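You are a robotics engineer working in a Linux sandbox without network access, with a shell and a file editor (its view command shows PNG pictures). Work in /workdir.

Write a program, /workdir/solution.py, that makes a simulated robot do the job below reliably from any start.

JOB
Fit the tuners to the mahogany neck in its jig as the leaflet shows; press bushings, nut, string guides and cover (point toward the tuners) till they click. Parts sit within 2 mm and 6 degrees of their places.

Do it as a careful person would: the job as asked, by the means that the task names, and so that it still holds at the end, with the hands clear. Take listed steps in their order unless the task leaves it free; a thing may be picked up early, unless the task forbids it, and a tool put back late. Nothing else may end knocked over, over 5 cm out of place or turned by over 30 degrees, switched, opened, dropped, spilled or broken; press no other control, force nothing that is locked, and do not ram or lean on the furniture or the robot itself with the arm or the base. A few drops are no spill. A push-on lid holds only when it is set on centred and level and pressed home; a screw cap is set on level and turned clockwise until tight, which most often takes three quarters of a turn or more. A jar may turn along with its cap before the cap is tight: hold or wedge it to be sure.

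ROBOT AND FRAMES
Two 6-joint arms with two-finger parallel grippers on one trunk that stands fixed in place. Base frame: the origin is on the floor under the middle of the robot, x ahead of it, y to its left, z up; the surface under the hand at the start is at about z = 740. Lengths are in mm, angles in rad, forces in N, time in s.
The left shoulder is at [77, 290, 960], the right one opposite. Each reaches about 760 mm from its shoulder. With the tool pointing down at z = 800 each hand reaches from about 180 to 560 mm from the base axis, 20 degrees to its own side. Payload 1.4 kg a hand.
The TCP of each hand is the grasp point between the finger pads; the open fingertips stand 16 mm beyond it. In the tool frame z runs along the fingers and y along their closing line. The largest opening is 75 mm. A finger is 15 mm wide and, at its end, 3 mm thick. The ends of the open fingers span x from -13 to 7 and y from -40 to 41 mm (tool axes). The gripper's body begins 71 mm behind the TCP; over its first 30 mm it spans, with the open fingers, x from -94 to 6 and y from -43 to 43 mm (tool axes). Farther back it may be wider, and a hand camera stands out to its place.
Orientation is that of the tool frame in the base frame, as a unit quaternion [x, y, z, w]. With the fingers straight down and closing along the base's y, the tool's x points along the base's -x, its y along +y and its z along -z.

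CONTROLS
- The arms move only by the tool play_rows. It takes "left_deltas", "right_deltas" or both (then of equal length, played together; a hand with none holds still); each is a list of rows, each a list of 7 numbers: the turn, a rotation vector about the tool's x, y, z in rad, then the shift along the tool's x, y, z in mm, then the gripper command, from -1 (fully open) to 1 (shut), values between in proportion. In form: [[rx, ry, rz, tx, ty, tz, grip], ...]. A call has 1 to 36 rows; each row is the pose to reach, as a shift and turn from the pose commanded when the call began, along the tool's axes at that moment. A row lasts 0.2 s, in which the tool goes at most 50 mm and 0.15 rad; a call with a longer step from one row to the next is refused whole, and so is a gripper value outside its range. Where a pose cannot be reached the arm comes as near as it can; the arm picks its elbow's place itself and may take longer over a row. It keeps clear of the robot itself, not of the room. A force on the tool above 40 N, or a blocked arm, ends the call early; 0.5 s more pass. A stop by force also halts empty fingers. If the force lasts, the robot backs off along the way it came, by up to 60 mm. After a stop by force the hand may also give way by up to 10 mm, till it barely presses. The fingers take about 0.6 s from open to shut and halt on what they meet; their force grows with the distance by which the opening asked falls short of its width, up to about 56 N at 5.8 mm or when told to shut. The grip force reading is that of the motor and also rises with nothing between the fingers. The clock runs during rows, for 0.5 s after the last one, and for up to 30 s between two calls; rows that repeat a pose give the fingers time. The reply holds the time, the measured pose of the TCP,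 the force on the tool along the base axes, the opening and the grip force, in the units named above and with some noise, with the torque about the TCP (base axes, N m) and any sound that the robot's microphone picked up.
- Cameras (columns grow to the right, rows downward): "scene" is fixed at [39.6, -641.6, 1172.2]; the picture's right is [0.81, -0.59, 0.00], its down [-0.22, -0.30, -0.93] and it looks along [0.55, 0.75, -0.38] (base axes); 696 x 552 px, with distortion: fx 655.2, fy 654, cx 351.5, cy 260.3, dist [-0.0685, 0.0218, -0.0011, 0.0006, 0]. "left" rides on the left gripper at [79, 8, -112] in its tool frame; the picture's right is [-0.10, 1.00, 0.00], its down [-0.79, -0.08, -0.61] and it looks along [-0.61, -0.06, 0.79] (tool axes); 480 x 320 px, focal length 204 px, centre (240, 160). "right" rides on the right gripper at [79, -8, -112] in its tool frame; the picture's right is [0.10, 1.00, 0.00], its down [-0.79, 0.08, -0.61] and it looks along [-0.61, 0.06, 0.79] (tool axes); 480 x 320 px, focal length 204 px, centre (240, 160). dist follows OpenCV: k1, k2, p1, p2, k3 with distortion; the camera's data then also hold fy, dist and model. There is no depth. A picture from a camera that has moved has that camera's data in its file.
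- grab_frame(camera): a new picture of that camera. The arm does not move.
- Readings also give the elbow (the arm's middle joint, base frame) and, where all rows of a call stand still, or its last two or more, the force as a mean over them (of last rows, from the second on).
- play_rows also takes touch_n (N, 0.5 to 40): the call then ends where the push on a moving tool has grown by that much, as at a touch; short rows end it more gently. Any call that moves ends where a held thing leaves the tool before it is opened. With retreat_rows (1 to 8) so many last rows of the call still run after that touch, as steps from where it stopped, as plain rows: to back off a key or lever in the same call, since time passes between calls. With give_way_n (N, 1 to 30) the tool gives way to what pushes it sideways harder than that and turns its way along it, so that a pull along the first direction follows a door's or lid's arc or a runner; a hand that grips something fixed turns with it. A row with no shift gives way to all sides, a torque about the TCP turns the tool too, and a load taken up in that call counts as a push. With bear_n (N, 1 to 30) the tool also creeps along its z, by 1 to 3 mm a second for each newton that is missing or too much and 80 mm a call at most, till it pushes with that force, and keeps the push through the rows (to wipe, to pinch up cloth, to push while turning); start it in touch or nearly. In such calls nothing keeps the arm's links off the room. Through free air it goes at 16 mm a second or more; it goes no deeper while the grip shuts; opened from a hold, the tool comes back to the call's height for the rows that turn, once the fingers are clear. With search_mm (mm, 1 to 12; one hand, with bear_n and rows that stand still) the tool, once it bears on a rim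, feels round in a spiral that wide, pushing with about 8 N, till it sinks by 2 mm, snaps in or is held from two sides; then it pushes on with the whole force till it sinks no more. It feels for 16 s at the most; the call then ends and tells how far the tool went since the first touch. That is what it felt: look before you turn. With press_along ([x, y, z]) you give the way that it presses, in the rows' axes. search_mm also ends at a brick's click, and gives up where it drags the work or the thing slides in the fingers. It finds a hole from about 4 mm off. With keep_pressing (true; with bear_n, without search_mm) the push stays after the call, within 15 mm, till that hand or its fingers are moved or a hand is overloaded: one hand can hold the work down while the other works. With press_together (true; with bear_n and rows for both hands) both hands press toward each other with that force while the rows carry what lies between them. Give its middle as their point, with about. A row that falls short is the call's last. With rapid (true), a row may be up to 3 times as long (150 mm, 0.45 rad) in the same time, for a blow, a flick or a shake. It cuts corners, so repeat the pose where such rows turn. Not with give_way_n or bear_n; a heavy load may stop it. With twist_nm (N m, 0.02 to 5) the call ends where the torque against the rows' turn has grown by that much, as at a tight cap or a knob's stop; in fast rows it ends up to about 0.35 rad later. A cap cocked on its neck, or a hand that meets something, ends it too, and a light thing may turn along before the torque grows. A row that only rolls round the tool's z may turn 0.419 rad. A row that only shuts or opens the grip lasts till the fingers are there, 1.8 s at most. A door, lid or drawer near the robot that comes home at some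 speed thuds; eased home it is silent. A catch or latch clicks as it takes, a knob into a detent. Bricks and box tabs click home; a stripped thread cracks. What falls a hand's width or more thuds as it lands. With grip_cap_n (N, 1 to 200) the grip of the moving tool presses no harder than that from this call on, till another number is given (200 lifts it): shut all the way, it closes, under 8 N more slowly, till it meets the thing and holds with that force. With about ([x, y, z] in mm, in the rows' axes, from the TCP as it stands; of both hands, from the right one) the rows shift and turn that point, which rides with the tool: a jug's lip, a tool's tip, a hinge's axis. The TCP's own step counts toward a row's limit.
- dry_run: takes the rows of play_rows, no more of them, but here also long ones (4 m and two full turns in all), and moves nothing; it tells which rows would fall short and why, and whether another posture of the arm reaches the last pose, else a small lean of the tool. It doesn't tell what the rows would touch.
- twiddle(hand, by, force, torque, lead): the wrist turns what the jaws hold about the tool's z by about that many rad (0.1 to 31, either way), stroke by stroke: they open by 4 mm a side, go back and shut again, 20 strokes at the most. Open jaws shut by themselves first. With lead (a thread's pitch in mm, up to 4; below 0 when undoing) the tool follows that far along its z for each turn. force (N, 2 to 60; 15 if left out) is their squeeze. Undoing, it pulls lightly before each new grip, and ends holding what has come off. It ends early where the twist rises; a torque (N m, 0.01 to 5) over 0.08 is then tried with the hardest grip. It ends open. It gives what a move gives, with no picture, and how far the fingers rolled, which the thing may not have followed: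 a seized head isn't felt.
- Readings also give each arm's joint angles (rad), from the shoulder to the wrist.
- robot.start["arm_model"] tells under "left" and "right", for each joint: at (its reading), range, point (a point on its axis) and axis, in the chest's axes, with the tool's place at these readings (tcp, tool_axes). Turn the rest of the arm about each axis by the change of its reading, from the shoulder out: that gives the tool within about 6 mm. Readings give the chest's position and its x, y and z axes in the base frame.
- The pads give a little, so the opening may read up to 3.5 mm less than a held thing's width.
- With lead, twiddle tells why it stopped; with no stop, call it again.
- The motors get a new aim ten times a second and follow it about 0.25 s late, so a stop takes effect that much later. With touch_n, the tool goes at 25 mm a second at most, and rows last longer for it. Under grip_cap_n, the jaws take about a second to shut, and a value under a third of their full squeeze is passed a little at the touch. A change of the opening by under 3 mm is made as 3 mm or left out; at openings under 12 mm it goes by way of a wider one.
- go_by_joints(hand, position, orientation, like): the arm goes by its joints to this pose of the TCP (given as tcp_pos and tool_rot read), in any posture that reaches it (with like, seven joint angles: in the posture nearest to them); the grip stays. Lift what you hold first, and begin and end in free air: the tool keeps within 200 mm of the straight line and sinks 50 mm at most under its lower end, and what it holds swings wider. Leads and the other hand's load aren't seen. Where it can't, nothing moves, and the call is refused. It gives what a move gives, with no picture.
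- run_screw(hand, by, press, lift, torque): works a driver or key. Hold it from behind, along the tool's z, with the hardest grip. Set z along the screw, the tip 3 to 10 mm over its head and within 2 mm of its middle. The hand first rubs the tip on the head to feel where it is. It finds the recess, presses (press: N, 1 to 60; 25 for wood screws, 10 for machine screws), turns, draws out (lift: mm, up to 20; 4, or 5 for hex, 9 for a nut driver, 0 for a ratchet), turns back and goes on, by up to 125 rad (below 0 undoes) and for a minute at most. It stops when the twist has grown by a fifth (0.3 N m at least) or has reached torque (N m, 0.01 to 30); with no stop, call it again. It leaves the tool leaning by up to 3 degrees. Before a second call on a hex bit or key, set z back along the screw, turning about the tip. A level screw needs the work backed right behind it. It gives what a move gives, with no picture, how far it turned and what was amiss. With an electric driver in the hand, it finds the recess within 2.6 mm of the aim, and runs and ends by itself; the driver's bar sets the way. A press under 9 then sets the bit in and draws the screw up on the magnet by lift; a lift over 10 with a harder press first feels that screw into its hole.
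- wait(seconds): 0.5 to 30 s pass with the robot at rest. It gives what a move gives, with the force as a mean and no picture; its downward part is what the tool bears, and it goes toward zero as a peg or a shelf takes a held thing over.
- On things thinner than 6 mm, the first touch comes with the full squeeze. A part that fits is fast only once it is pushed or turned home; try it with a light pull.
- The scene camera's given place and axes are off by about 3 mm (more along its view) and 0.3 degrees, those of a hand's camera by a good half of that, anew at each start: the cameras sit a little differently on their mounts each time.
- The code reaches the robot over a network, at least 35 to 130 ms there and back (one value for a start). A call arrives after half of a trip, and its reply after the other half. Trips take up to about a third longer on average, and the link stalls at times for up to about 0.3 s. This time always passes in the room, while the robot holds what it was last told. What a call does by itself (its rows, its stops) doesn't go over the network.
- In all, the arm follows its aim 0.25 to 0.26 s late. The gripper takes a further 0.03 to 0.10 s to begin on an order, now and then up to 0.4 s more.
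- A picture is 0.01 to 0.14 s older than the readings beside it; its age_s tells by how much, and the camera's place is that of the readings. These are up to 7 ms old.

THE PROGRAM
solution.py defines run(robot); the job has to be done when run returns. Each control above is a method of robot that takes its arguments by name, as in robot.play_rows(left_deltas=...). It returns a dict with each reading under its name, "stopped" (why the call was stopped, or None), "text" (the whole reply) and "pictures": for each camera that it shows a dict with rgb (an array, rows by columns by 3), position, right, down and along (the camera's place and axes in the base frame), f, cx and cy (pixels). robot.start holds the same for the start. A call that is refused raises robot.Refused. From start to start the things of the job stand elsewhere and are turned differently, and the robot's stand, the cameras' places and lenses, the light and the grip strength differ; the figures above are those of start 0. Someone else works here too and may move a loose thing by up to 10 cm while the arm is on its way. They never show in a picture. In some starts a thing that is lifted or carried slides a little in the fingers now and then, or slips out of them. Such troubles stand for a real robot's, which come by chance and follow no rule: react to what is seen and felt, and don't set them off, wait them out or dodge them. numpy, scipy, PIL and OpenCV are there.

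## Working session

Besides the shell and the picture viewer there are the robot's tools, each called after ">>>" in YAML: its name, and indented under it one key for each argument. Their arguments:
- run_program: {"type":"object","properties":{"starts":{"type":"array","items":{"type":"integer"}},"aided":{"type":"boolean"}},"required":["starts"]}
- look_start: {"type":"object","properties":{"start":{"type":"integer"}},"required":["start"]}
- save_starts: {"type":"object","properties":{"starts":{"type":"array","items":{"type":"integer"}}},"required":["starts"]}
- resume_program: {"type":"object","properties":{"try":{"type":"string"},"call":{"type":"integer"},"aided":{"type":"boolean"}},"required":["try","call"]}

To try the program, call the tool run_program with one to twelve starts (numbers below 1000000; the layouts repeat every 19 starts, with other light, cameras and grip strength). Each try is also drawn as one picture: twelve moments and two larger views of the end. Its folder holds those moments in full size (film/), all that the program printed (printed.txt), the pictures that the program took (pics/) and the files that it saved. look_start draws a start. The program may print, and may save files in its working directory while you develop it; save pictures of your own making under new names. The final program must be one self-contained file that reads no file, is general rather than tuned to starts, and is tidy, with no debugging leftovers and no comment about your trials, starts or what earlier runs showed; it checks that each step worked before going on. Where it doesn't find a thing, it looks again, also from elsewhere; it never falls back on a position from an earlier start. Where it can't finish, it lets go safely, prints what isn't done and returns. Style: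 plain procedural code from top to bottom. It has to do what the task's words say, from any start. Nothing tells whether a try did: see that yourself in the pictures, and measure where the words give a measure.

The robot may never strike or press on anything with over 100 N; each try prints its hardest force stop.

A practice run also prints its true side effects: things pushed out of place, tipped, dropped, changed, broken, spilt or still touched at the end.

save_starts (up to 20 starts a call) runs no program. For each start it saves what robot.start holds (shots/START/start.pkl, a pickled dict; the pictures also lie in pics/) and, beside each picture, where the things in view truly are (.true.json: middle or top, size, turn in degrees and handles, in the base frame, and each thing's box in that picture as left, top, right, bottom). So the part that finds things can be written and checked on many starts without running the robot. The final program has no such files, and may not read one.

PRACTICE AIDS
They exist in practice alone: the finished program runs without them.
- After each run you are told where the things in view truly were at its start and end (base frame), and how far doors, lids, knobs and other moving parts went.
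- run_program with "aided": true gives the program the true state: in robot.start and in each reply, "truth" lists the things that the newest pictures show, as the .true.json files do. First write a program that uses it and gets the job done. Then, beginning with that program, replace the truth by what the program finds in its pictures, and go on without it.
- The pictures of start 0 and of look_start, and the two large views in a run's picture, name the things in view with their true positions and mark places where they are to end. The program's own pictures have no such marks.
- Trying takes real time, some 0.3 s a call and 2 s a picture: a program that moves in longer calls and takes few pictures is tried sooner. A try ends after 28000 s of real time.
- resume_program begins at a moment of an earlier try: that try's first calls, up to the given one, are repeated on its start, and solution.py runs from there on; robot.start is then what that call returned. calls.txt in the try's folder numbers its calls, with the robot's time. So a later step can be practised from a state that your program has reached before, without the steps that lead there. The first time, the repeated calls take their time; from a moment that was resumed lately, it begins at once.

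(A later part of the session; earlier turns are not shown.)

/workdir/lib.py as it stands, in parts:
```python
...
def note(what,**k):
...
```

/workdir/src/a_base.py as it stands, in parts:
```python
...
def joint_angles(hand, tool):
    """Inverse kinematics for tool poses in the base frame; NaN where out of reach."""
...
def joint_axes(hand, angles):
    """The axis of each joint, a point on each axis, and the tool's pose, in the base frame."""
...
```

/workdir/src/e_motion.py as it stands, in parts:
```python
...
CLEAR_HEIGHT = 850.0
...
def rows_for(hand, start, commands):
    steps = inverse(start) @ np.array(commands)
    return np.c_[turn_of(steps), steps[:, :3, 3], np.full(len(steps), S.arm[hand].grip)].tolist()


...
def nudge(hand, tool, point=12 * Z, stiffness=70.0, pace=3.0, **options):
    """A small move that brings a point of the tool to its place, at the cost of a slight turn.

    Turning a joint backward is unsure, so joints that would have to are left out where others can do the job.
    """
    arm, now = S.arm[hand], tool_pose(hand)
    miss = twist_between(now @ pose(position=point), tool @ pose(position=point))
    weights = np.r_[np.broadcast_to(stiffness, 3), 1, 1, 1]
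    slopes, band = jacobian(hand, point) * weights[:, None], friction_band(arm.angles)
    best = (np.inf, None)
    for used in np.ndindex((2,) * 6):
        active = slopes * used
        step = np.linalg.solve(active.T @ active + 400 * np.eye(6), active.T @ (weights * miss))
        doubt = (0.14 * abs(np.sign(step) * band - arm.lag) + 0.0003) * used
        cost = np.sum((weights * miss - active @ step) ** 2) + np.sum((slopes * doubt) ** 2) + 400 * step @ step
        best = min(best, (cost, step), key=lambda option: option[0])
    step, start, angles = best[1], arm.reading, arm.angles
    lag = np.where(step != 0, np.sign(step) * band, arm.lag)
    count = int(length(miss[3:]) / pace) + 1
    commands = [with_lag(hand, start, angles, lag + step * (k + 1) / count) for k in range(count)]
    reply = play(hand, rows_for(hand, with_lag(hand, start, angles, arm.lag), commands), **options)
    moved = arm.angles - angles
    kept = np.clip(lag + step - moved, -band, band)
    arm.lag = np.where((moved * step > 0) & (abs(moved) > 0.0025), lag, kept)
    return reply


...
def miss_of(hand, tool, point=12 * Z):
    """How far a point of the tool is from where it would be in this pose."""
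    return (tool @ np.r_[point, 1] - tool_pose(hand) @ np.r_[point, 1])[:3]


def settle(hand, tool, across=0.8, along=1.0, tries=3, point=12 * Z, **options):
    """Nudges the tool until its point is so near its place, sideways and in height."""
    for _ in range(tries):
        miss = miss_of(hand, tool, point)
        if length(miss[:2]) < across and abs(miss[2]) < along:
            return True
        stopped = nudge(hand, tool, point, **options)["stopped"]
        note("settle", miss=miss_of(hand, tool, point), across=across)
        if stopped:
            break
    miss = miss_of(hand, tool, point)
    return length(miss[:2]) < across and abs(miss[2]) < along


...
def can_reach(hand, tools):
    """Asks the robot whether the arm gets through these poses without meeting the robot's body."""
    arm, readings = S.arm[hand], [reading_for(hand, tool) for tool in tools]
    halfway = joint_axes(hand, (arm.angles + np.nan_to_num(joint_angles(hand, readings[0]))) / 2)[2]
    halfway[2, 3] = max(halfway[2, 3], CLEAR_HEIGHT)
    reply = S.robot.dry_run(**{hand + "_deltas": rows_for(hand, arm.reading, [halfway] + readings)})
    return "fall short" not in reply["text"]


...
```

```bash
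cd /workdir; cat src/f_survey.py src/g_plan.py
```

```text
# ---------------------------------------------------------------- getting to know the bench

def view_of(hand, target, distance, **options):
    tool, cost = viewpoint(hand, np.array(target, float), distance, **options)
    if np.isinf(cost):
        raise Setback(f"the {hand} camera can't get there")
    travel(hand, tool)
    return look(hand)


def nest_sides_found(view):
    """How many of the nest's sides lie in the picture just where they should."""
    marks = outline_marks(None, "nest", rectangle(*SLABS["nest"][1:]), 4)
    error, found = match_marks(view, view.camera, marks[:, :3], marks[:, 3:6], marks, np.full(len(marks), 3.0))
    return sum(np.mean((found & (abs(error) < 1))[marks[:, 3:6] @ way > 0.9]) > 0.35 for way in (X, Y, -X, -Y))


def find_nest(hand, first):
    """Looks for the nest, centres the camera on it and ties the arm to the bench."""
    for guess in ((0, 0), (0, 0), (-100, -100), (-100, 100), (100, 100), (100, -100)):
        target = np.r_[guess, 762.0]
        for _ in range(4):
            travel(hand, viewpoint(hand, target, 290, steepness=15 * DEG)[0])
            view = snap(hand)
            middle = nest_in(view)
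            if middle is None or length(middle[:2] - target[:2]) < 35:
                break
            target[:2] = middle[:2]
        if middle is None:
            continue
        if first:
            S.origin = S.origin + middle
            view.camera = shifted(view.camera, -middle)
        saved = S.state.copy(), S.spread.copy(), dict(S.body)
        if nest_sides_found(anchor(view)) == 4:
            return view
        S.state, S.spread, S.body = saved
    raise Setback("the nest wasn't found")


def measure_fingers(hand):
    """Sees the fingers against the bench at three openings."""
    shots = []
    for width in (75, 45, 20):
        set_fingers(hand, width)
        shots.append((snap(hand), S.arm[hand].width))
    fit_fingers(hand, shots)


SURVEY = {"right": [(0, -110), (-130, -150), (-130, -270), (0, -260), (130, -270), (130, -140), (120, 20), (-130, -30)],
          "left": [(130, 130), (130, 300), (110, 460), (0, 480), (-130, 450), (-130, 330), (-130, 210), (-130, 90)]}
BENCH_AREAS = (((-230, 80), (-90, 540)), ((-230, 210), (-350, -90)))


def find_neck(views):
    """Finds the neck on its cradle by its post holes and fret markers."""
    dots = [(0, y, FINGERBOARD_TOP) for y in (187.5, 245.3, 297, 343, 452.5, 481.3, 506.5)]
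    points, signs = np.array([(x, y, HEAD_TOP) for x, y in POSTS] + dots), np.r_[[-1] * 6, [1] * 7]
    guesses = np.array([(x, y, yaw) for x in range(90, 180, 2) for y in range(-50, 40, 2) for yaw in np.arange(-5, 5.1, 0.5) * DEG])
    frames = pose(turn(np.outer(guesses[:, 2], Z)), np.c_[guesses[:, :2], np.full(len(guesses), 764)])
    places, score = apply(frames, points).astype(np.float32), 0
    for view in views:
        light = view.tone[..., 2]
        blobs = (cv2.GaussianBlur(light, (0, 0), 1.5) - cv2.GaussianBlur(light, (0, 0), 5)) * (view.mask == 0)
        pixels, depth = project(view.camera, places)
        score = score + np.sum(sample(blobs, pixels) * signs * (depth > 20), 1)
    S.cradle, S.neck_known = frames[score.argmax()], True
    expect_body("neck", S.cradle, [0.002, 0.005, 0.01, 1.5, 1.5, 1.0])
    S.marks = np.vstack([bench_marks(), neck_marks()])


def survey():
    """Ties both arms to the bench, and finds the neck and the loose parts."""
    S.shapes, S.parts, S.cradle, S.neck_known = part_shapes(), [], None, False
    S.grips, views = part_grips(), []
    expect_bench()
    for hand in ("right", "left"):
        views.append(find_nest(hand, hand == "right"))
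        measure_fingers(hand)
        views += [view_of(hand, (x, y, 750), 210) for x, y in SURVEY[hand]]
    views = [view for view in views if view.matches > 40]
    find_neck(views)
    map_ground()
    for area in BENCH_AREAS:
        S.parts += find_parts(views, area, known=S.parts)
    return views


# ---------------------------------------------------------------- choosing grips

def gripper_points():
    """Points on the lower part of a finger (y from its inner face), on its upper part, and on the body."""
    def finger(levels, spacing):
        rows = []
        for z in levels:
            low, high, thick = (np.interp(-z, -FINGER_SECTIONS[:, 0], FINGER_SECTIONS[:, k]) for k in (1, 2, 3))
            across = np.linspace(low, high, int((high - low) / spacing) + 2)
            rows += [(x, y, z) for x in across for y in ((0, thick) if x in (low, high) or z == 16 else (thick,))]
        return np.array(rows)

    body = [(x, y, z) for x in (-94, 20) for y in (-43, -21, 0, 21, 43) for z in (-71, -101, -190)]
    body += [(79 + x, y, -112 + z) for x, z in ((15, 13), (-13, 15), (18, -18)) for y in (-24, -8, 8, 24)]
    return finger((16, 13, 10, 6, 2, -2, -6), 4), finger((-11, -18, -25, -33, -42, -51, -60), 14), np.array(body)


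LOWER_FINGER, UPPER_FINGER, BODY_POINTS = gripper_points()
OPENING = 7.0  # by this much the fingers stand wider than a part as they come and go


def grip_choices(model, holds):
    """Tool poses in a part's frame. A hold is (its centre, the tool's yaws, its width, depths in the pads)."""
    tools, widths, costs = [], [], []
    for centre, yaws, width, depths in holds:
        spots = np.array([(x, 0, 16 - depth) for x in (-2.5, 0.5, 3.3) for depth in depths])
        inside = np.minimum(16 - spots[:, 2], np.minimum(6 - spots[:, 0], 0.8 * (spots[:, 0] + 5) + 0.6 * (16 - spots[:, 2])))
        for yaw in np.radians(yaws):
            for pitch in np.arange(-180, 180, 6) * DEG:
                rotation = pointing_down(yaw, pitch)
                frames = pose(rotation, centre - spots @ rotation.T)
                x, y, z = np.moveaxis(apply(inverse(frames), model.skin[:, :3]), -1, 0)
                fouled = (abs(y) > width / 2 + 0.3) & (abs(y) < width / 2 + 11 + 0.2 * (16 - z)) & (z < 19) & (x < 9) & (x > -8 - 0.8 * (16 - z))
                clear = ~fouled.any(1)
                tools += list(frames[clear])
                widths += [width] * clear.sum()
                costs += list(0.25 * np.maximum(4.2 - inside[clear], 0) ** 2 + 0.02 * abs(spots[clear, 0] - 0.5))
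    return Record(tools=np.array(tools), widths=np.array(widths), costs=np.array(costs))


def part_grips():
    post = [((0, 0, 27), range(0, 360, 15), 5.8, (7,))]
    holds = {"far tuner": post, "near tuner": post,
             "bushing": [((0, 0, 6.9), range(0, 360, 15), 14.1, (2.2, 3, 3.8, 5))],
             "guide": [((0, 0, 14.1), range(0, 360, 15), 11.3, (2.2, 3, 3.8, 5, 7)), ((0, 0, 8), range(0, 360, 15), 7.0, (1.4,))],
             "nut": [((0, 0, z), (90, 270), 43.0, (1.2, 1.8, 2.6, 3.6, 5)) for z in (3, 4.8, 6.6)],
             "cover": [((0, -3, 7.5), (0, 180), 36.1, (2.2, 3, 3.8)), ((0, 3, 7.5), (90, 270), 21.0, (2.2, 3, 3.8))]}
    return {kind: grip_choices(S.shapes[kind], holds[kind]) for kind in holds}


def map_obstacles(ignored=None):
    """Heights of the bench and of all parts but one, widened a little and a lot."""
    map_ground()
    heights = S.ground.copy()
    for part in S.parts:
        if part is not ignored:
            points = apply(part.frame, S.shapes[part.kind].skin[:, :3])
            cells = np.clip((points[:, :2] - MAP_CORNER + 0.5).astype(int), 0, np.subtract(MAP_SIZE, 1))
            np.maximum.at(heights, tuple(cells.T), points[:, 2])
    x, y = np.arange(MAP_SIZE[0]) + MAP_CORNER[0], np.arange(MAP_SIZE[1]) + MAP_CORNER[1]
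    leaflet = TABLE + np.outer(np.clip(2.4 * (x - 205), 0, 300), y > -105)
    heights = np.maximum(heights, leaflet).astype(np.float32)
    S.obstacles = [cv2.dilate(heights, cv2.getStructuringElement(cv2.MORPH_ELLIPSE, (size, size))) for size in (3, 7, 13)]


def clash_cost(tools, openings):
    """How close the gripper comes to things in these poses; infinite where it would touch them."""
    def gap(points, heights):
        world = apply(tools.astype(np.float32), points.astype(np.float32))
        return (world[..., 2] - ground_at(world, heights)).min(-1)

    def both(finger):
        points = finger + np.reshape(openings, (-1, 1, 1)) * Y / 2
        return np.concatenate([points, points * [1, -1, 1]], 1)

    tight, wide, wider = S.obstacles
    tips, near = gap(both(LOWER_FINGER), tight), gap(both(LOWER_FINGER), wide)
    rest = np.minimum(gap(both(UPPER_FINGER), wider), gap(BODY_POINTS, wider) - 3)
    cost = 0.5 * np.maximum(1.8 - tips, 0) ** 2 + np.clip(0.5 - near, 0, 2) + 0.04 * np.maximum(8 - rest, 0) ** 2
    return np.where((tips > 0.3) & (rest > 1.5), cost, np.inf)


def pose_cost(hand, tools, openings):
    """How poorly these tool poses suit the arm and the room round them."""
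    costs, openings = np.full(len(tools), np.inf), np.broadcast_to(openings, len(tools))
    chosen = np.nonzero((tools[:, 2, 2] < -0.5) & (abs(tools[:, 2, 1]) < 0.72))[0]
    down = tools[chosen]
    costs[chosen] = (reach_cost(hand, down) + 0.3 * np.minimum(reach_cost(hand, shifted(down, 30 * Z)), 10)
                     + 2.2 * np.arccos(np.clip(-down[:, 2, 2], -1, 1)) ** 2 + 3 * down[:, 2, 1] ** 2 + body_cost(down))
    chosen = np.nonzero(costs < np.inf)[0]
    costs[chosen] += clash_cost(tools[chosen], openings[chosen])
    return costs


def body_cost(tools):
    """A penalty for poses that bring the gripper near the robot's trunk."""
    points = apply(shifted(tools, S.origin), np.array([[95.0, 0, -112], [-94, 0, -90], WRIST]))
    distance = np.hypot(np.maximum(points[..., 0], 0), np.maximum(abs(points[..., 1]) - 120, 0)).min(-1)
    return (np.maximum(190 - distance, 0) / 25) ** 2


def upright_spin(frame):
    """The same pose of a round part, spun so that its y axis is level."""
    level = np.cross(Z, frame[:3, 2])
    level = unit(level) if length(level) > 1e-4 else Y
    return pose(np.c_[np.cross(level, frame[:3, 2]), level, frame[:3, 2]], frame[:3, 3])


def spun(frame, angles):
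    return frame @ pose(turn(np.outer(angles, Z)))


def equal_goals(kind, goal):
    """The poses that are as good as the goal, by the part's symmetry."""
    count = S.shapes[kind].spins or 24
    return spun(goal, np.arange(count) * 2 * np.pi / count)


def set_down_costs(hand, kind, goal, chosen):
    """For each of the chosen grips, the least cost of bringing the part to the goal with it."""
    grips = S.grips[kind]
    tools, openings = grips.tools[chosen], grips.widths[chosen] + OPENING
    if S.shapes[kind].spins:
        return np.min([pose_cost(hand, frame @ tools, openings) for frame in equal_goals(kind, goal)], 0)
    yaws = np.arctan2(-tools[:, 0, 1], tools[:, 1, 1])
    plain = pose(turn(np.outer(-yaws, Z))) @ tools
    _, first, back = np.unique(np.round(plain.reshape(-1, 16), 2) + 0.0, axis=0, return_index=True, return_inverse=True)
    return np.min([pose_cost(hand, frame @ plain[first], openings[first]) for frame in equal_goals(kind, goal)], 0)[back]


def pick_costs(hand, part):
    grips = S.grips[part.kind]
    tools = part.frame @ grips.tools
    costs = pose_cost(hand, tools, grips.widths + OPENING) + grips.costs
    for tried_hand, tried in getattr(part, "failed", []):
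        costs += (tried_hand == hand) * 4 * np.exp(-(length(tools[:, :3, :3] - tried[:3, :3]).sum(1) / 0.9) ** 2)
    return costs


def free_spots(kind, hands, near, count=4):
    """Level, empty places on the bench that suit both of these hands."""
    radius = int(S.shapes[kind].radius if kind.endswith("tuner") else S.shapes[kind].radius + 10)
    disc = cv2.getStructuringElement(cv2.MORPH_ELLIPSE, (2 * radius + 1,) * 2)
    grid = np.array([(x, y, 0.0) for x in range(-230, 140, 8) for y in range(-300, 420, 8)])
    grid[:, 2] = ground_at(grid)
    even = ground_at(grid, cv2.dilate(S.obstacles[0], disc) - cv2.erode(S.ground, disc)) < 0.5
    spots = grid[even & (grid[:, 2] < 755) & (grid[:, 0] + S.origin[0] > 240)]
    crowding = np.maximum(ground_at(spots, cv2.dilate(S.obstacles[0], np.ones((91, 91)))) - spots[:, 2] - 10, 0)
    costs = crowding / 20 + length(spots[:, :2] - near[:2]) / 250 + 0.7 * (spots[:, 2] > TABLE + 1)
    for hand in hands:
        outward = np.arctan2(*(spots + S.origin - [60, 300 * SIDE[hand], 0])[:, 1::-1].T)
        options = [pose(turn(np.outer(outward, Z)) @ pointing_down(0, pitch), spots + 25 * Z) for pitch in (0, 0.3, 0.6)]
        costs = costs + np.min([reach_cost(hand, tools) + body_cost(tools) + 1.2 * k for k, tools in enumerate(options)], 0)
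    chosen = []
    while len(chosen) < count and costs.min(initial=np.inf) < np.inf:
        chosen.append(spots[costs.argmin()])
        costs[length(spots - chosen[-1]) < 55] = np.inf
    return chosen


def rested(kind, rotations, spot):
    """Poses of a part with these orientations that just touch level ground at a spot."""
    model = S.shapes[kind]
    positions = spot - rotations @ np.array(model.weight, float)
    positions[:, 2] = spot[2] - (rotations[:, 2] @ model.hull.T).min(1)
    return pose(rotations, positions)


def staging(hand, kind, tools, openings, grip_costs, goal):
    """The best way to set a part down for a fresh grip, as (which of these grips, the part's pose, the cost).

    The part is set down as nearly upright as the grip allows, where an arm can take it on to its goal.
    """
    grips, best = S.grips[kind], (None, None, np.inf)
    steep = np.nonzero(grips.tools[:, 2, 2] < -0.8)[0]
    finishing = {each: set_down_costs(each, kind, goal, steep) + grips.costs[steep] for each in HANDS}
    finisher = min(HANDS, key=lambda each: finishing[each].min())
    onward = np.argsort(finishing[finisher])[:400 if S.shapes[kind].spins else 2000]
    onward_tools, onward_openings = grips.tools[steep[onward]], grips.widths[steep[onward]] + OPENING
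    pitches = np.arctan2(-tools[:, 2, 0], -tools[:, 2, 2])
    spins = turn(np.outer(np.arange(24) * 15 * DEG, Z))
    for spot in free_spots(kind, {hand, finisher}, goal[:3, 3]):
        later = [np.min(pose_cost(finisher, frame @ onward_tools, onward_openings) + finishing[finisher][onward])
                 for frame in rested(kind, spins, spot)[::1 if S.shapes[kind].spins else 24]]
        later = np.minimum(np.broadcast_to(later, 24), 12)
        for low, high in ((-33, 50), (-26, 43), (-12, 30)):
            kept = np.clip(pitches, low * DEG, high * DEG)
            rotations = turn(np.outer(-kept, Y)) @ pointing_down() @ np.swapaxes(tools[:, :3, :3], 1, 2)
            rotations = (spins[:, None] @ rotations).reshape(-1, 3, 3)
            tilt = np.arccos(np.clip(rotations[:, 2, 2], -1, 1))
            heading = np.round(np.arctan2(rotations[:, 1, 0], rotations[:, 0, 0]) / (15 * DEG)).astype(int) % 24
            frames, which = rested(kind, rotations, spot), np.tile(np.arange(len(tools)), 24)
            costs = grip_costs[which] + 12 * tilt + np.where(tilt < 0.3, later[heading], 12)
            hopeful = np.nonzero(costs < best[2])[0]
            costs[hopeful] += pose_cost(hand, frames[hopeful] @ tools[which[hopeful]], openings[which[hopeful]])
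            if len(hopeful) and costs[hopeful].min() < best[2]:
                k = hopeful[costs[hopeful].argmin()]
                best = (which[k], frames[k], costs[k])
    return best


def plan_move(part, goal):
    """Chooses the hand and the grip that bring a part to its goal, or else a step nearer to it."""
    grips, plans = S.grips[part.kind], []
    costs = {hand: pick_costs(hand, part) for hand in HANDS}
    for hand in HANDS:
        chosen = np.nonzero(costs[hand] < np.inf)[0]
        if len(chosen):
            total = costs[hand][chosen] + set_down_costs(hand, part.kind, goal, chosen)
            plans.append((total.min(), hand, chosen[total.argmin()], True))
    if min(plans, default=[np.inf])[0] > 4:
        pitches = np.arctan2(-grips.tools[:, 2, 0], -grips.tools[:, 2, 2])
        for hand in HANDS:
            ranking = costs[hand] + 12 * abs(pitches - np.clip(pitches, -26 * DEG, 43 * DEG))
            chosen = np.argsort(ranking)[:min(300, np.sum(ranking < np.inf))]
            if len(chosen):
                which, _, cost = staging(hand, part.kind, grips.tools[chosen], grips.widths[chosen] + OPENING, costs[hand][chosen], goal)
                if cost < np.inf:
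                    plans.append((cost + 2, hand, chosen[which], False))
    cost, hand, index, direct = min(plans, default=[np.inf] * 4)
    if cost == np.inf:
        raise Setback(f"there is no way to grip the {part.kind}")
    return Record(hand=hand, grip=grips.tools[index], width=grips.widths[index], direct=direct, cost=cost)
```

```bash
cd /workdir; cat src/h_handle.py src/i_job.py exp_tuner.py lib.py rec.py show.py
```

```text
# ---------------------------------------------------------------- looking closely

def landmarks_in(cameras):
    """Roughly how many landmarks each of these cameras would have near by in its picture."""
    frames = np.array([S.body[name] for name in BODY_STATE] + [np.eye(4)])[S.marks[::6, 16].astype(int)]
    local = apply(inverse(cameras), apply(frames, S.marks[::6, None, :3])[:, 0])
    x, y, depth = np.moveaxis(local, -1, 0)
    return np.sum((abs(x) < 1.1 * depth) & (y > -0.75 * depth) & (y < 0.2 * depth) & (depth < 300), 1)


def close_views(spot, radius, count=2, hands=HANDS):
    """Looks at a spot from near by, each time from another side."""
    choices = np.array([(yaw, pitch, distance) for yaw in np.arange(0, 360, 20) * DEG
                        for pitch in np.array([-10, 8, 22, 34]) * DEG for distance in (115, 135, 160, 190, 230) if distance > 3.5 * radius])
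    rotations = np.array([pointing_down(yaw, pitch) for yaw, pitch, _ in choices])
    sights = rotations @ [-np.sin(0.24), 0, np.cos(0.24)]
    line = spot - sights[:, None] * np.arange(12, 90, 3.0)[:, None]
    blocked = np.any(ground_at(line) > line[..., 2] - 3, 1)
    tools, costs = {}, {}
    for hand in hands:
        tools[hand] = pose(rotations, spot - sights * choices[:, 2:] - rotations @ S.arm[hand].mount[:3, 3])
        costs[hand] = (0.4 * reach_cost(hand, tools[hand]) + body_cost(tools[hand]) + choices[:, 2] / 50 + 4 * blocked
                       + 2 * abs(choices[:, 1] - 0.4) + clash_cost(shifted(tools[hand], -14 * Z), S.arm[hand].width)
                       + 3 * np.exp(-landmarks_in(tools[hand] @ S.arm[hand].mount) / 10))
    views = []
    for _ in range(count + 3):
        hand = min(hands, key=lambda each: costs[each].min() - 1.0 * (each == S.active))
        k = costs[hand].argmin()
        if len(views) == count or costs[hand][k] == np.inf:
            break
        for each in hands:
            costs[each] += 3 * np.exp(-(length(sights - sights[k]) / 0.55) ** 2)
        costs[hand][k] = np.inf
        if can_reach(hand, [tools[hand][k]]):
            travel(hand, tools[hand][k])
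            views.append(look(hand))
    if not views:
        raise Setback("no camera gets near")
    return views


def inspect(part):
    """Looks at a loose part afresh; it is struck off the list if it is gone."""
    map_obstacles()
    spot = middle_of(part)
    views = close_views(apply(part.frame, S.shapes[part.kind].hull).mean(0), S.shapes[part.kind].radius)
    S.parts.remove(part)
    kinds = [kind for kind, model in S.shapes.items() if model.colour == S.shapes[part.kind].colour]
    reach = S.shapes[part.kind].radius + 8
    area = [(spot[k] - reach, spot[k] + reach) for k in (0, 1)]
    found = sorted(find_parts(views, area, kinds, S.parts), key=lambda each: length(middle_of(each) - spot))
    S.parts += found
    note("inspect", views=views, part=part, found=found)
    if not found or found[0].kind != part.kind:
        raise Setback(f"the {part.kind} isn't where it was")
    if not S.shapes[part.kind].spins:
        found[0].frame = upright_spin(found[0].frame)
    return found[0]


def information(rotation, spreads):
    """The information matrix of a pose whose turns and shifts along these axes have such spreads."""
    axes = np.kron(np.eye(2), rotation)
    return axes @ np.diag(1 / np.square(spreads)) @ axes.T


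def refit(kind, views, frame, axes, spreads, steps=np.zeros((0, 6))):
    """Fits a part near an expected pose, starting from that pose and from these twists of it."""
    model = S.shapes[kind]
    prior, hub = information(axes, spreads), apply(frame, np.array([model.weight], float))[0]
    twists = np.vstack([np.zeros(6), steps]) @ np.kron(np.eye(2), axes).T
    frames = refine(model, views, np.array([twisted(frame, twist, hub) for twist in twists]), prior, False, (2.0, 1.4, 1.0, 0.8))
    score, colour, edges = appraise(model, views, frames)
    k = np.argmax(score - 0.012 * abs(score.max()) * np.sqrt(np.sum(twists @ prior * twists, 1)))
    return Record(kind=kind, frame=frames[k], score=score[k], colour=colour[k], edges=edges[k])


def star(*sizes):
    """Twists of these sizes along each of the six axes, either way."""
    steps = np.vstack([np.diag(size) for size in sizes])
    return np.vstack([steps, -steps])[np.tile(steps.any(1), 2)]


def see_held(view):
    """Checks how the part sits in the fingers; a clear sign is needed that it has slid."""
    arm = S.arm[view.hand]
    held, tool = arm.held, view.camera @ arm.tool_in_camera
    spin = 0.03 if held.kind.endswith("tuner") else 0.006
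    still = refit(held.kind, [view], tool @ held.expected, tool[:3, :3], [spin, 0.012, spin, 0.3, 0.15, 0.2])
    slid = refit(held.kind, [view], tool @ held.expected, tool[:3, :3], [spin, 0.08, spin, 0.8, 0.15, 0.8],
                 star([0, 0.2, 0, 1.8, 0, 1.8], [0, 0.4, 0, 3.6, 0, 3.6]))
    note("held", view=view, part=still, change=twist_between(held.expected, inverse(tool) @ still.frame), gain=slid.edges - still.edges,
         slid=twist_between(held.expected, inverse(tool) @ slid.frame))
    if slid.edges > still.edges + 0.12 and slid.score > still.score:
        held.expected = held.frame = inverse(tool) @ slid.frame
    else:
        held.frame = twisted(held.frame, twist_between(held.frame, inverse(tool) @ still.frame) / 2)


# ---------------------------------------------------------------- picking up and setting down

def approach_of(tool):
    """The way up that keeps a part between the open fingers."""
    return unit(Z - tool[:3, 1] * tool[2, 1])


def squeezed(kind, frame, grip):
    """A part's pose in the tool frame once the pads have lined it up as the grip intends."""
    closing = grip[:3, 1]
    wanted = frame[:3, :3].T @ Y
    closing = unit(wanted * [1, 1, 0]) if kind not in ("nut", "cover") else closing
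    centre = apply(frame, grip[None, :3, 3] + 12 * grip[:3, 2])[0]
    frame = twisted(frame, np.r_[np.cross(frame[:3, :3] @ closing, Y), 0, 0, 0], centre)
    return shifted(frame, Y * (inverse(grip)[1, 3] - frame[1, 3]))


def check_grip(hand):
    """Notices when the part has left the fingers."""
    arm = S.arm[hand]
    if not arm.held.width - 4.5 < arm.width < arm.held.width + 2.5 or arm.width < 2.5:
        note("lost", width=arm.width)
        raise Setback(f"the {arm.held.kind} isn't in the fingers as it should be")


def pick(part, move):
    hand, arm = move.hand, S.arm[move.hand]
    tool = part.frame @ move.grip
    way, height = approach_of(tool), 28 if part.kind.endswith("tuner") else 17
    part.failed = getattr(part, "failed", []) + [(hand, tool)]
    if not can_reach(hand, [shifted(tool, height * way), tool]):
        raise Setback(f"the {hand} arm can't get at the {part.kind}")
    arm.grip = 1 - (move.width + OPENING) / 37.5
    travel(hand, shifted(tool, (height + 4) * way))
    settle(hand, shifted(tool, height * way), 2.5, 3, 2, pace=6)
    view = look(hand)
    seen = refit(part.kind, [view], part.frame, np.eye(3), [0.01, 0.01, 0.02, 1, 1, 0.1], star([0, 0, 0, 2, 2, 0]))
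    note("before", view=view, part=seen, change=twist_between(part.frame, seen.frame))
    if seen.colour < 0.1 or seen.edges < 0.15:
        raise Setback(f"the {part.kind} isn't where it was")
    tool = seen.frame @ move.grip
    settle(hand, shifted(tool, (height - 7) * way), 1.5, 3, 3, pace=5)
    settle(hand, shifted(tool, 4 * way), 1.5, 2, 2, pace=5)
    settle(hand, tool, 1.2, 0.7, 4)
    set_fingers(hand, 0)
    reached = tool_pose(hand)
    note("shut", miss=twist_between(tool, reached), width=arm.width)
    frame = squeezed(part.kind, inverse(reached) @ seen.frame, move.grip)
    arm.held = Record(kind=part.kind, frame=frame, expected=frame, width=move.width, source=part)
    S.parts.remove(part)
    check_grip(hand)
    glide(hand, shifted(reached, 25 * way), 8)
    check_grip(hand)
    see_held(look(hand))


def hold_over(hand, goals, height):
    """Brings the held part over the handiest of these goals, and gives that goal."""
    held = S.arm[hand].held
    map_obstacles()
    tools = goals @ inverse(held.frame)
    costs = pose_cost(hand, shifted(tools, 1.5 * Z), held.width + OPENING)
    for k in np.argsort(costs)[:4]:
        if costs[k] < np.inf and can_reach(hand, [shifted(tools[k], height * Z), tools[k]]):
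            travel(hand, shifted(tools[k], (height + 6) * Z))
            settle(hand, shifted(tools[k], height * Z), 2, 2, 2, pace=6)
            check_grip(hand)
            see_held(look(hand))
            return goals[k]
    raise Setback(f"the {held.kind} can't be brought to its place in this grip")


def bring(hand, frame, across, along, tries):
    """Nudges the held part to a pose, minding its foot most; gives how far the foot is then off."""
    held = S.arm[hand].held
    tool, foot = frame @ inverse(held.frame), held.frame[:3, 3]
    settle(hand, tool, across, along, tries, foot)
    return -miss_of(hand, tool, foot)


def let_go(hand):
    """Opens the fingers a little and lifts them clear."""
    arm = S.arm[hand]
    tool = tool_pose(hand)
    part = Record(kind=arm.held.kind, frame=tool @ arm.held.frame, fitted=False)
    set_fingers(hand, max(arm.held.width + OPENING, 13))
    arm.held = None
    S.parts.append(part)
    glide(hand, shifted(tool, 30 * approach_of(tool)), 6)
    return part


def set_aside(hand, goal):
    """Sets the held part down where it can be gripped afresh."""
    held = S.arm[hand].held
    map_obstacles()
    _, frame, cost = staging(hand, held.kind, inverse(held.frame)[None], np.array([held.width + OPENING]), np.zeros(1), goal)
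    if cost == np.inf:
        raise Setback(f"there is nowhere to set the {held.kind} down")
    hold_over(hand, frame[None], 12)
    bring(hand, shifted(frame, 4 * Z), 2, 1.5, 2)
    bring(hand, shifted(frame, -0.5 * Z), 2, 0.8, 2)
    let_go(hand)


def fetch(kind, goal):
    """Gets a loose part of this kind into a hand, in a grip that serves to bring it to the goal."""
    for _ in range(5):
        loose = [part for part in S.parts if part.kind == kind and not part.fitted]
        if not loose:
            raise Setback(f"no loose {kind} is in sight")
        part = inspect(min(loose, key=lambda part: length(middle_of(part) - goal[:3, 3]) + 300 * len(getattr(part, "failed", []))
                           - 1000 * (part is S.parts[-1])))
        map_obstacles(part)
        move = plan_move(part, goal)
        note("plan", move=move)
        pick(part, move)
        if move.direct:
            return move.hand
        set_aside(move.hand, goal)
    raise Setback(f"the {kind} won't come to hand")


# ---------------------------------------------------------------- the tuners

POCKET_FLOOR, POCKET_DEPTH = 759.3, 5.7


def tuner_goal(x, y):
    return pose(turn(Z * np.pi * (x < 0)), (x, y, POCKET_FLOOR))


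def seat_tuner(x, y):
    kind, goal = "far tuner" if x > 0 else "near tuner", tuner_goal(x, y)
    hand = fetch(kind, goal)
    hold_over(hand, goal[None], POCKET_DEPTH + 7)
    for _ in range(4):
        bring(hand, shifted(goal, (POCKET_DEPTH + 2.5) * Z), 0.6, 1.5, 5)
        bring(hand, shifted(goal, 3 * Z), 0.6, 1.2, 2)
        off = bring(hand, goal, 0.5, 0.5, 3)
        note("seated", off=off)
        check_grip(hand)
        if off[2] < 2:
            break
        glide(hand, shifted(tool_pose(hand), 8 * Z), 4)
        see_held(look(hand))
    else:
        raise Setback("the tuner won't go into its pocket")
    part = let_go(hand)
    view = look(hand)
    seen = refit(kind, [view], goal, np.eye(3), [0.01, 0.01, 0.05, 1, 1, 0.2], star([0, 0, 0, 2, 2, 0]))
    note("after", view=view, part=seen, off=twist_between(goal, seen.frame))
    part.frame, part.fitted = seen.frame, True
import os;os.environ['OMP_NUM_THREADS']='1';os.environ['OPENBLAS_NUM_THREADS']='1'
import sys;sys.path.insert(0,'/workdir')
from lib import *
from rec import Tape
def run(robot):
    robot=Tape(robot);begin(robot);t0=time.time()
    try:
        survey();checkpoint('survey')
        for x,y in sorted(POSTS,key=lambda p:(-p[0],-p[1])):
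            try: seat_tuner(x,y);checkpoint()
            except Setback as e: note('setback',e=e);print(e);break
    finally: savelog();print(robot.n,'%.0fs'%(time.time()-t0))
# development: loads the source parts into this namespace
import glob,pickle,sys,time
for f in sorted(glob.glob('/workdir/src/*.py')): exec(compile(open(f).read(),f,'exec'))
from mont import mont
from util import start,truth
np.set_printoptions(precision=2,suppress=True,linewidth=180)
def bgr(v,gamma=1): return np.ascontiguousarray((np.clip(v[:,:,::-1]/255.,0,1)**gamma*255).astype(np.uint8))
def replay(path,each=None):
    D=pickle.load(open(path,'rb'));cur={}
    begin(Record(start=D['start'],grab_frame=lambda camera:{'pictures':{camera:cur['p']}}));expect_bench();V=[];first=True
    for h in HANDS[::-1]:
        cur['p']=D['start']['pictures'][h];v=snap(h);n=nest_in(v)
        try: fit_fingers(h,[(v,S.arm[h].width)])
        except Setback as e: print(e)
        if n is None: print('no nest',h);continue
        if first: S.origin=S.origin+n;v=snap(h);first=False
        anchor(v);V.append(v);v.tag='start';v.k=-1
    if each: each()
    for k,e in enumerate(D['log']):
        if e['cam']=='scene': continue
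        take_readings(e['read']);cur['p']=e['pic'];v=look(e['cam']);v.tag=e['tag'];v.k=k;v.truth=e['truth'];V.append(v)
    return V
def draw(v,pts,col=(0,0,255),im=None,sc=1):
    if im is None: im=cv2.resize(bgr(v.rgb),None,fx=sc,fy=sc,interpolation=cv2.INTER_CUBIC)
    uv,z=project(v.camera,pts)
    for u,w in (uv[z>20]+.5)*sc-.5:
        if abs(u)+abs(w)<1e4: cv2.circle(im,(int(round(u)),int(round(w))),0 if sc<3 else 1,col,-1)
    return im
def markpts():
    F=np.array([S.body[n] for n in BODY_STATE]+[np.eye(4)])[S.marks[:,16].astype(int)]
    return np.einsum('nij,nj->ni',F[:,:3,:3],S.marks[:,:3])+F[:,:3,3]
def ortho(V,x0,x1,y0,y1,z,sc,F=np.eye(4),pw=6):
    # picture right = +y, down = +x (so that it is seen from above, unmirrored)
    gy,gx=np.meshgrid(np.arange(y0,y1,1/sc),np.arange(x0,x1,1/sc));P=apply(F,np.stack([gx,gy,gx*0+z],-1).reshape(-1,3)).reshape(gx.shape+(3,));A=0;W=1e-30
    for v in V:
        if v.matches<60: continue
        uv,d=project(v.camera,P);ok=(d>20)&(uv[...,0]>0)&(uv[...,0]<479)&(uv[...,1]>0)&(uv[...,1]<319)
        uv=uv.astype('f4');ok&=cv2.remap(v.mask,uv,None,0)==0
        w=ok*((v.camera[2,3]-P[...,2])/np.maximum(d,20)**3*1e4)**pw
        A=A+cv2.remap(v.rgb,uv,None,cv2.INTER_CUBIC)*w[...,None];W=W+w
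    return A/W[...,None]
def grid(im,x0,y0,sc,step=10):
    for k in range(int(np.ceil(y0/step)),int((y0+im.shape[1]/sc)/step)+1):
        u=int(round((k*step-y0)*sc));cv2.line(im,(u,0),(u,8),(0,255,255));cv2.putText(im,str(k*step),(u-10,20),0,.4,(0,255,255))
        for j in range(int(np.ceil(x0/step)),int((x0+im.shape[0]/sc)/step)+1):
            w=int(round((j*step-x0)*sc));cv2.drawMarker(im,(u,w),(0,255,255),0,3)
            cv2.putText(im,str(j*step),(2,w+4),0,.4,(0,255,255))
    return im
def slim(v): return Record(**{**vars(v),'rgb':v.rgb.astype(np.uint8),'tone':None,'mat':S.arm[v.hand].mat if not hasattr(v,'mat') else v.mat})
def fat(v):
    rgb=v.rgb.astype('f4');l=np.log(rgb+2)
    return Record(**{**vars(v),'rgb':rgb,'tone':np.dstack([l[...,0]-l[...,1],l[...,2]-l[...,1],l[...,1]])-v.mat})
def extra(r): return [l for l in r['text'].split('\n') if not l.startswith(('left_','right_','chest','time_s','left joints','right joints','head pan','truth'))]
def overlay(v,parts,c,half,out=200):
    uv,d=project(v.camera,np.array(c,float));r=half*204/d;k=out/(2*r);A=np.array([[k,0,out/2-.5-k*uv[0]],[0,k,out/2-.5-k*uv[1]]])
    im=cv2.warpAffine(bgr(v.rgb,.8),A,(out,out),flags=cv2.INTER_CUBIC)
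    for p in parts:
        P=visible_edges(S.shapes[p.kind],p.frame[None],v,110)[0][0]
        for u,w in project(v.camera,P)[0]*k+A[:,2]:
            if 0<=u<out-1 and 0<=w<out-1: im[int(w+.5),int(u+.5)]=(255,0,255)
    return im
def mid(p):
    C=np.vstack([b.corners for b in S.shapes[p.kind].solids]);return apply(p.frame,((C.min(0)+C.max(0))/2)[None])[0]
def tilt(p): return np.degrees(np.arccos(np.clip(p.frame[2,2],-1,1)))
def text(im,t): cv2.putText(im,t,(2,12),0,.42,(0,255,255));return im
LOG=[]
def note(what,**k):
    if not hasattr(S.robot,'n'): return
    def sl(v):
        v=slim(v);v.maps=v.slopes=None;return v
    e=dict(what=what,call=S.robot.n,**k)
    if 'view' in e: e['view']=sl(e['view'])
    if 'views' in e: e['views']=[sl(v) for v in e['views']]
    for n in ('part',):
        if n in e and e[n] is not None: e[n]=Record(**vars(e[n]))
    if 'found' in e: e['found']=[Record(**vars(p)) for p in e['found']]
    if what!='settle': e['truth']=S.robot.truth;e['body']=dict(S.body)
    LOG.append(e)
    def f(x):
        if isinstance(x,np.ndarray) and x.shape==(6,): return str(np.r_[x[:3]/DEG,x[3:]].round(1))
        if isinstance(x,Record) and hasattr(x,'kind'): return '<%s %s t%.0f c%.2f e%.2f>'%(x.kind,x.frame[:3,3].round(1),tilt(x),getattr(x,'colour',0),getattr(x,'edges',0))
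        if isinstance(x,Record) and hasattr(x,'matches'): return 'm%d/%.0f%%'%(x.matches,100*getattr(x,'share',0))
        if isinstance(x,Record): return ' '.join(f'{a}={f(b)}' for a,b in vars(x).items() if not (isinstance(b,np.ndarray) and b.ndim>1))
        if isinstance(x,list): return ','.join(map(f,x))
        if isinstance(x,float): return '%.2f'%x
        if isinstance(x,np.ndarray): return str(x.round(1))
        return str(x)
    with open('log.txt','a') as o: print(S.robot.n,what,*[f'{a}={f(b)}' for a,b in k.items()],file=o)
def checkpoint(name=None):
    d={k:v for k,v in vars(S).items() if k not in('robot','shapes','grips','obstacles','ground','footing','reply')}
    pickle.dump(d,open(f'ck_{S.robot.n}.pkl','wb'));note('checkpoint',name=name)
def restore(robot,path):
    vars(S).update(pickle.load(open(path,'rb')));S.robot=robot;robot.n=int(path.split('_')[-1][:-4]);S.shapes=part_shapes();S.grips=part_grips();S.reply=robot.start;map_obstacles()
def savelog(): pickle.dump(dict(log=LOG,origin=S.origin,cradle=S.cradle),open('notes.pkl','wb'))
# development: a stand-in for the robot that counts calls and keeps the truth
class Tape:
    def __init__(s,robot):
        s.r=robot;s.start=robot.start;s.Refused=robot.Refused;s.n=0;s.truth=robot.start.get('truth')
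    def __getattr__(s,name):
        f=getattr(s.r,name)
        def g(**k):
            s.n+=1;r=f(**k)
            if r.get('truth'): s.truth=r['truth']
            x=[l for l in r['text'].split('\n') if l and not l.startswith(('left_','right_','chest','time_s','left joints','right joints','head pan','truth','pictures'))]
            if name not in('grab_frame',) and x and 'every row is in reach' not in x[0]:
                with open('log.txt','a') as o: print(s.n,'  >>',name,' | '.join(x)[:400],file=o)
            return r
        return g
from lib import *
def notes(run):
    import glob
    d=glob.glob(f'runs/{run}*')[0] if not os.path.isdir('runs/'+run) else 'runs/'+run
    D=pickle.load(open(d+'/notes.pkl','rb'));S.shapes=getattr(S,'shapes',None) or part_shapes();return D
import os
if __name__=='__main__':
    D=notes(sys.argv[1]);sel=sys.argv[2].split(',');lo,hi=(int(a) for a in sys.argv[3:5]) if len(sys.argv)>4 else (0,1e9);ims=[]
    full=os.environ.get('FULL');sz=int(os.environ.get('SZ',220))
    for e in D['log']:
        if not(e['what'] in sel or str(e['call']) in sel or sel==['all']) or not lo<=e['call']<=hi: continue
        for v in e.get('views',[e['view']] if 'view' in e else []):
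            P=e.get('found') or ([e['part']] if e.get('part') is not None else [])
            if full or not P: im=bgr(v.rgb,.8)
            else: im=overlay(v,[] if os.environ.get('RAW') else P,mid(P[0]),S.shapes[P[0].kind].radius*(.75 if 'tuner' in P[0].kind else 1)+8,sz)
            ims.append(text(im,'%d %s'%(e['call'],e['what'])))
    mont(ims,3 if ims[0].shape[1]>400 else min(len(ims),1400//sz),'v/a.png')
```

View /workdir/start0/pics/000_scene.png

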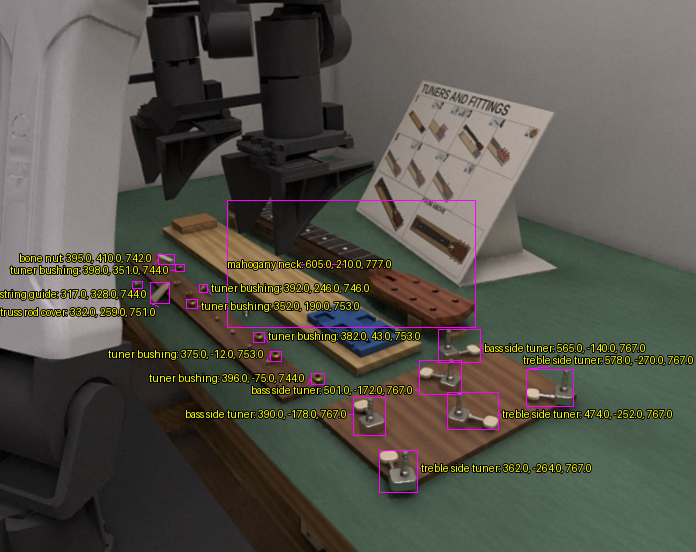

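```bash
cd /workdir; python - <<'E'
import re
p='src/e_motion.py';s=open(p).read()
s=s.replace('''    halfway = joint_axes(hand, (arm.angles + np.nan_to_num(joint_angles(hand, readings[0]))) / 2)[2]
    halfway[2, 3] = max(halfway[2, 3], CLEAR_HEIGHT)
    reply = S.robot.dry_run(**{hand + "_deltas": rows_for(hand, arm.reading, [halfway] + readings)})
    return "fall short" not in reply["text"]
''','''    end = joint_angles(hand, readings[0])
    if np.isnan(end).any():
        return False
    way = np.array([joint_axes(hand, angles)[2] for angles in np.linspace(arm.angles, end, 6)[1:-1]])
    way[:, 2, 3] = np.maximum(way[:, 2, 3], np.linspace(arm.reading[2, 3], readings[0][2, 3], 6)[1:-1])
    reply = S.robot.dry_run(**{hand + "_deltas": rows_for(hand, arm.reading, [*way, *readings])})
    return "fall short" not in reply["text"]
''')
s=s.replace('''    lag = np.where(step != 0, np.sign(step) * band, arm.lag)
    count''','''    edge = np.where(step != 0, np.sign(step) * band, arm.lag)
    lag = arm.lag + 0.8 * (edge - arm.lag)
    count''')
s=s.replace('''(abs(moved) > 0.0025), lag, kept)''','''(abs(moved) > 0.0015), edge, kept)''')
s=s.replace('''note("settle", miss=miss_of(hand, tool, point), across=across)''','''note("settle", miss=miss_of(hand, tool, point), across=across, q3=S.arm[hand].angles[2])''')
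open(p,'w').write(s)
E
cp exp_tuner.py solution.py; sed -i 's/^            except Setback as e: note(.setback.,e=e);print(e);break/            except Setback as e: note("setback",e=e);print(e);break/' solution.py; cat solution.py | tail -9
```

```text
from rec import Tape
def run(robot):
    robot=Tape(robot);begin(robot);t0=time.time()
    try:
        survey();checkpoint('survey')
        for x,y in sorted(POSTS,key=lambda p:(-p[0],-p[1])):
            try: seat_tuner(x,y);checkpoint()
            except Setback as e: note("setback",e=e);print(e);break
    finally: savelog();print(robot.n,'%.0fs'%(time.time()-t0))
```

>>> run_program:
  starts: [0,2]
  aided: true

```text
start 0: the program ran to its end; ended at 170 s after 139 calls; force stops 0; side effects: none; picture: runs/017_start0/film.png
truly, at the start (base frame, mm): mahogany neck middle [605.0, 210.0, 777.0], turned -89.0 degrees; bass side tuner middle [390.0, -178.0, 767.0], turned -9.0 degrees; bass side tuner middle [501.0, -172.0, 767.0], turned 24.0 degrees; bass side tuner middle [565.0, -140.0, 767.0], turned -104.0 degrees; treble side tuner middle [362.0, -264.0, 767.0], turned -27.0 degrees; treble side tuner middle [474.0, -252.0, 767.0], turned -153.0 degrees; treble side tuner middle [578.0, -270.0, 767.0], turned 39.0 degrees; tuner bushing middle [352.0, 190.0, 753.0], turned 86.0 degrees; tuner bushing middle [398.0, 351.0, 744.0], turned 168.0 degrees; tuner bushing middle [396.0, -75.0, 744.0], turned -90.0 degrees; tuner bushing middle [382.0, 43.0, 753.0], turned 158.0 degrees; tuner bushing middle [392.0, 246.0, 746.0], turned 94.0 degrees; tuner bushing middle [375.0, -12.0, 753.0], turned -56.0 degrees; bone nut middle [395.0, 410.0, 742.0], turned 178.0 degrees;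 truss rod cover middle [332.0, 259.0, 751.0], turned 0.0 degrees; string guide middle [317.0, 328.0, 744.0], turned 25.0 degrees
truly, at the end (base frame, mm): mahogany neck middle [605.0, 210.0, 777.0], turned -89.0 degrees; bass side tuner middle [390.0, -178.0, 767.0], turned -9.0 degrees; bass side tuner middle [501.0, -172.0, 767.0], turned 24.0 degrees; bass side tuner middle [528.0, 21.0, 777.0], turned -88.0 degrees; treble side tuner middle [362.0, -264.0, 767.0], turned -27.0 degrees; treble side tuner middle [474.0, -252.0, 767.0], turned -153.0 degrees; treble side tuner middle [578.0, -270.0, 767.0], turned 39.0 degrees; tuner bushing middle [352.0, 190.0, 753.0], turned 86.0 degrees; tuner bushing middle [396.0, -75.0, 744.0], turned -90.0 degrees; tuner bushing middle [382.0, 43.0, 753.0], turned 158.0 degrees; tuner bushing middle [392.0, 246.0, 746.0], turned 94.0 degrees; tuner bushing middle [375.0, -12.0, 753.0], turned -56.0 degrees; string guide middle [409.0, 133.0, 744.0], turned 160.0 degrees; tuner board middle [483.0, -207.0, 744.0], turned -91.0 degrees; fittings board middle [362.0, 170.0, 748.0], turned -90.0 degrees; neck jig middle [492.0, 222.0, 755.0], turned -90.0 degrees
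the right arm can't get at the far tuner
139 93s

start 2: the program ran to its end; ended at 172 s after 138 calls; force stops 0; side effects: none; picture: runs/017_start2/film.png
truly, at the start (base frame, mm): mahogany neck middle [483.0, 54.0, 777.0], turned -89.0 degrees; bass side tuner middle [189.0, -406.0, 761.0], turned 96.0 degrees; bass side tuner middle [268.0, -287.0, 767.0], turned -23.0 degrees; bass side tuner middle [509.0, -311.0, 758.0], turned -26.0 degrees; treble side tuner middle [252.0, -386.0, 767.0], turned -178.0 degrees; treble side tuner middle [345.0, -394.0, 767.0], turned 90.0 degrees; treble side tuner middle [463.0, -431.0, 767.0], turned -159.0 degrees; tuner bushing middle [246.0, 16.0, 744.0], turned -74.0 degrees; tuner bushing middle [247.0, -118.0, 744.0], turned 151.0 degrees; tuner bushing middle [229.0, 106.0, 753.0], turned 141.0 degrees; tuner bushing middle [182.0, -117.0, 746.0], turned 107.0 degrees; tuner bushing middle [212.0, -167.0, 753.0], turned -90.0 degrees; tuner bushing middle [179.0, -181.0, 744.0], turned -90.0 degrees; bone nut middle [214.0, 244.0, 751.0], turned 86.0 degrees; truss rod cover middle [176.0, 192.0, 746.0], turned -119.0 degrees; string guide middle [243.0, 180.0, 744.0], turned 127.0 degrees
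truly, at the end (base frame, mm): mahogany neck middle [483.0, 54.0, 777.0], turned -89.0 degrees; bass side tuner middle [189.0, -406.0, 761.0], turned 96.0 degrees; bass side tuner middle [377.0, -130.0, 777.0], turned -90.0 degrees; bass side tuner middle [509.0, -311.0, 758.0], turned -26.0 degrees; treble side tuner middle [252.0, -386.0, 767.0], turned -178.0 degrees; treble side tuner middle [345.0, -394.0, 767.0], turned 90.0 degrees; treble side tuner middle [463.0, -431.0, 767.0], turned -159.0 degrees; tuner bushing middle [246.0, 16.0, 744.0], turned -74.0 degrees; tuner bushing middle [247.0, -118.0, 744.0], turned 151.0 degrees; tuner bushing middle [229.0, 106.0, 753.0], turned 141.0 degrees; tuner bushing middle [182.0, -117.0, 746.0], turned 107.0 degrees; tuner bushing middle [212.0, -167.0, 753.0], turned -90.0 degrees; tuner bushing middle [179.0, -181.0, 744.0], turned -90.0 degrees; string guide middle [243.0, 180.0, 744.0], turned 127.0 degrees; string guide middle [244.0, 64.0, 744.0], turned -90.0 degrees; tuner board middle [345.0, -355.0, 744.0], turned -90.0 degrees
the right arm can't get at the far tuner
138 112s
```

```bash
cd /workdir; ls runs | tail -3; cat runs/017_start0/log.txt | cut -c1-200 | head -150
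```

```text
016_start0
017_start0
017_start2
87 checkpoint name=survey
97 inspect views=m290/75%,m352/82% part=<far tuner [  60.3 -116.2  749.2] t1 c0.60 e0.33> found=<far tuner [  59.3 -117.8  749.5] t0 c0.72 e0.41>
97 plan move=hand=right width=5.80 direct=True cost=1.70
102 settle miss=[1.9 1.2 2.1] across=2.50 q3=1.49
103 before view=m211/63% part=<far tuner [  59.6 -117.5  749.6] t0 c0.64 e0.37> change=[ 0.4  0.1 -0.5  0.3  0.3  0. ]
104 settle miss=[-0.6 -0.5 -2.3] across=1.50 q3=1.49
105 settle miss=[-1.3 -0.4  0.2] across=1.50 q3=1.50
106 settle miss=[-1.9 -0.3 -0.3] across=1.20 q3=1.51
107 settle miss=[0.2 0.9 1.6] across=1.20 q3=1.51
108 settle miss=[2.3 1.4 2.7] across=1.20 q3=1.50
109 settle miss=[-0.  -0.2  0. ] across=1.20 q3=1.49
110 shut miss=[0.3 0.7 0.1 0.8 0.3 0.1] width=4.90
112 held view=m215/64% part=<far tuner [  58.  -117.5  770.9] t1 c0.47 e0.31> change=[ 2.7 -0.3  2.1 -0.1 -0.3  0.1] gain=0.04 slid=[ 2.4  1.   3.1 -1.1 -0.   0. ]
117 settle miss=[-1.   0.2 -1.4] across=2 q3=1.17
118 held view=m354/76% part=<far tuner [ 22.3  39.6 773.9] t0 c-0.08 e0.32> change=[ 2.9 -0.7  2.9 -0.4 -0.2  0. ] gain=0.06 slid=[ 2.7 -3.5  3.   1.  -0.  -0.4]
119 settle miss=[-0.2  0.9 -0.5] across=0.60 q3=1.17
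120 settle miss=[-1.3 -0.3 -1.2] across=0.60 q3=1.17
121 settle miss=[ 0.2 -0.5  0.6] across=0.60 q3=1.16
122 settle miss=[ 0.7 -0.5 -2.2] across=0.60 q3=1.16
123 settle miss=[ 0.4 -0.1 -1.8] across=0.60 q3=1.16
124 settle miss=[ 0.1  0.6 -4.3] across=0.50 q3=1.16
125 settle miss=[-0.   0.1 -0.1] across=0.50 q3=1.15
125 seated off=[ 0.  -0.1  0.1]
128 after view=m358/79% part=<far tuner [ 21.6  40.3 759.4] t1 c0.36 e0.36> off=[ 0.7 -0.8  1.6  0.6  0.3  0.1]
128 checkpoint name=None
138 inspect views=m284/71%,m365/79% part=<far tuner [  14.4 -168.3  749.3] t0 c0.71 e0.42> found=<far tuner [  14.2 -168.2  749.3] t0 c0.75 e0.42>
138 plan move=hand=right width=5.80 direct=True cost=2.01
139   >> dry_run right hand would fall short: row 5, 6 (row 5: joint 6 at its end (1 is at the shoulder); short by 15.0 mm and 2.391 rad; another posture of the arm reaches the last pose)
139 setback e=the right arm can't get at the far tuner
```

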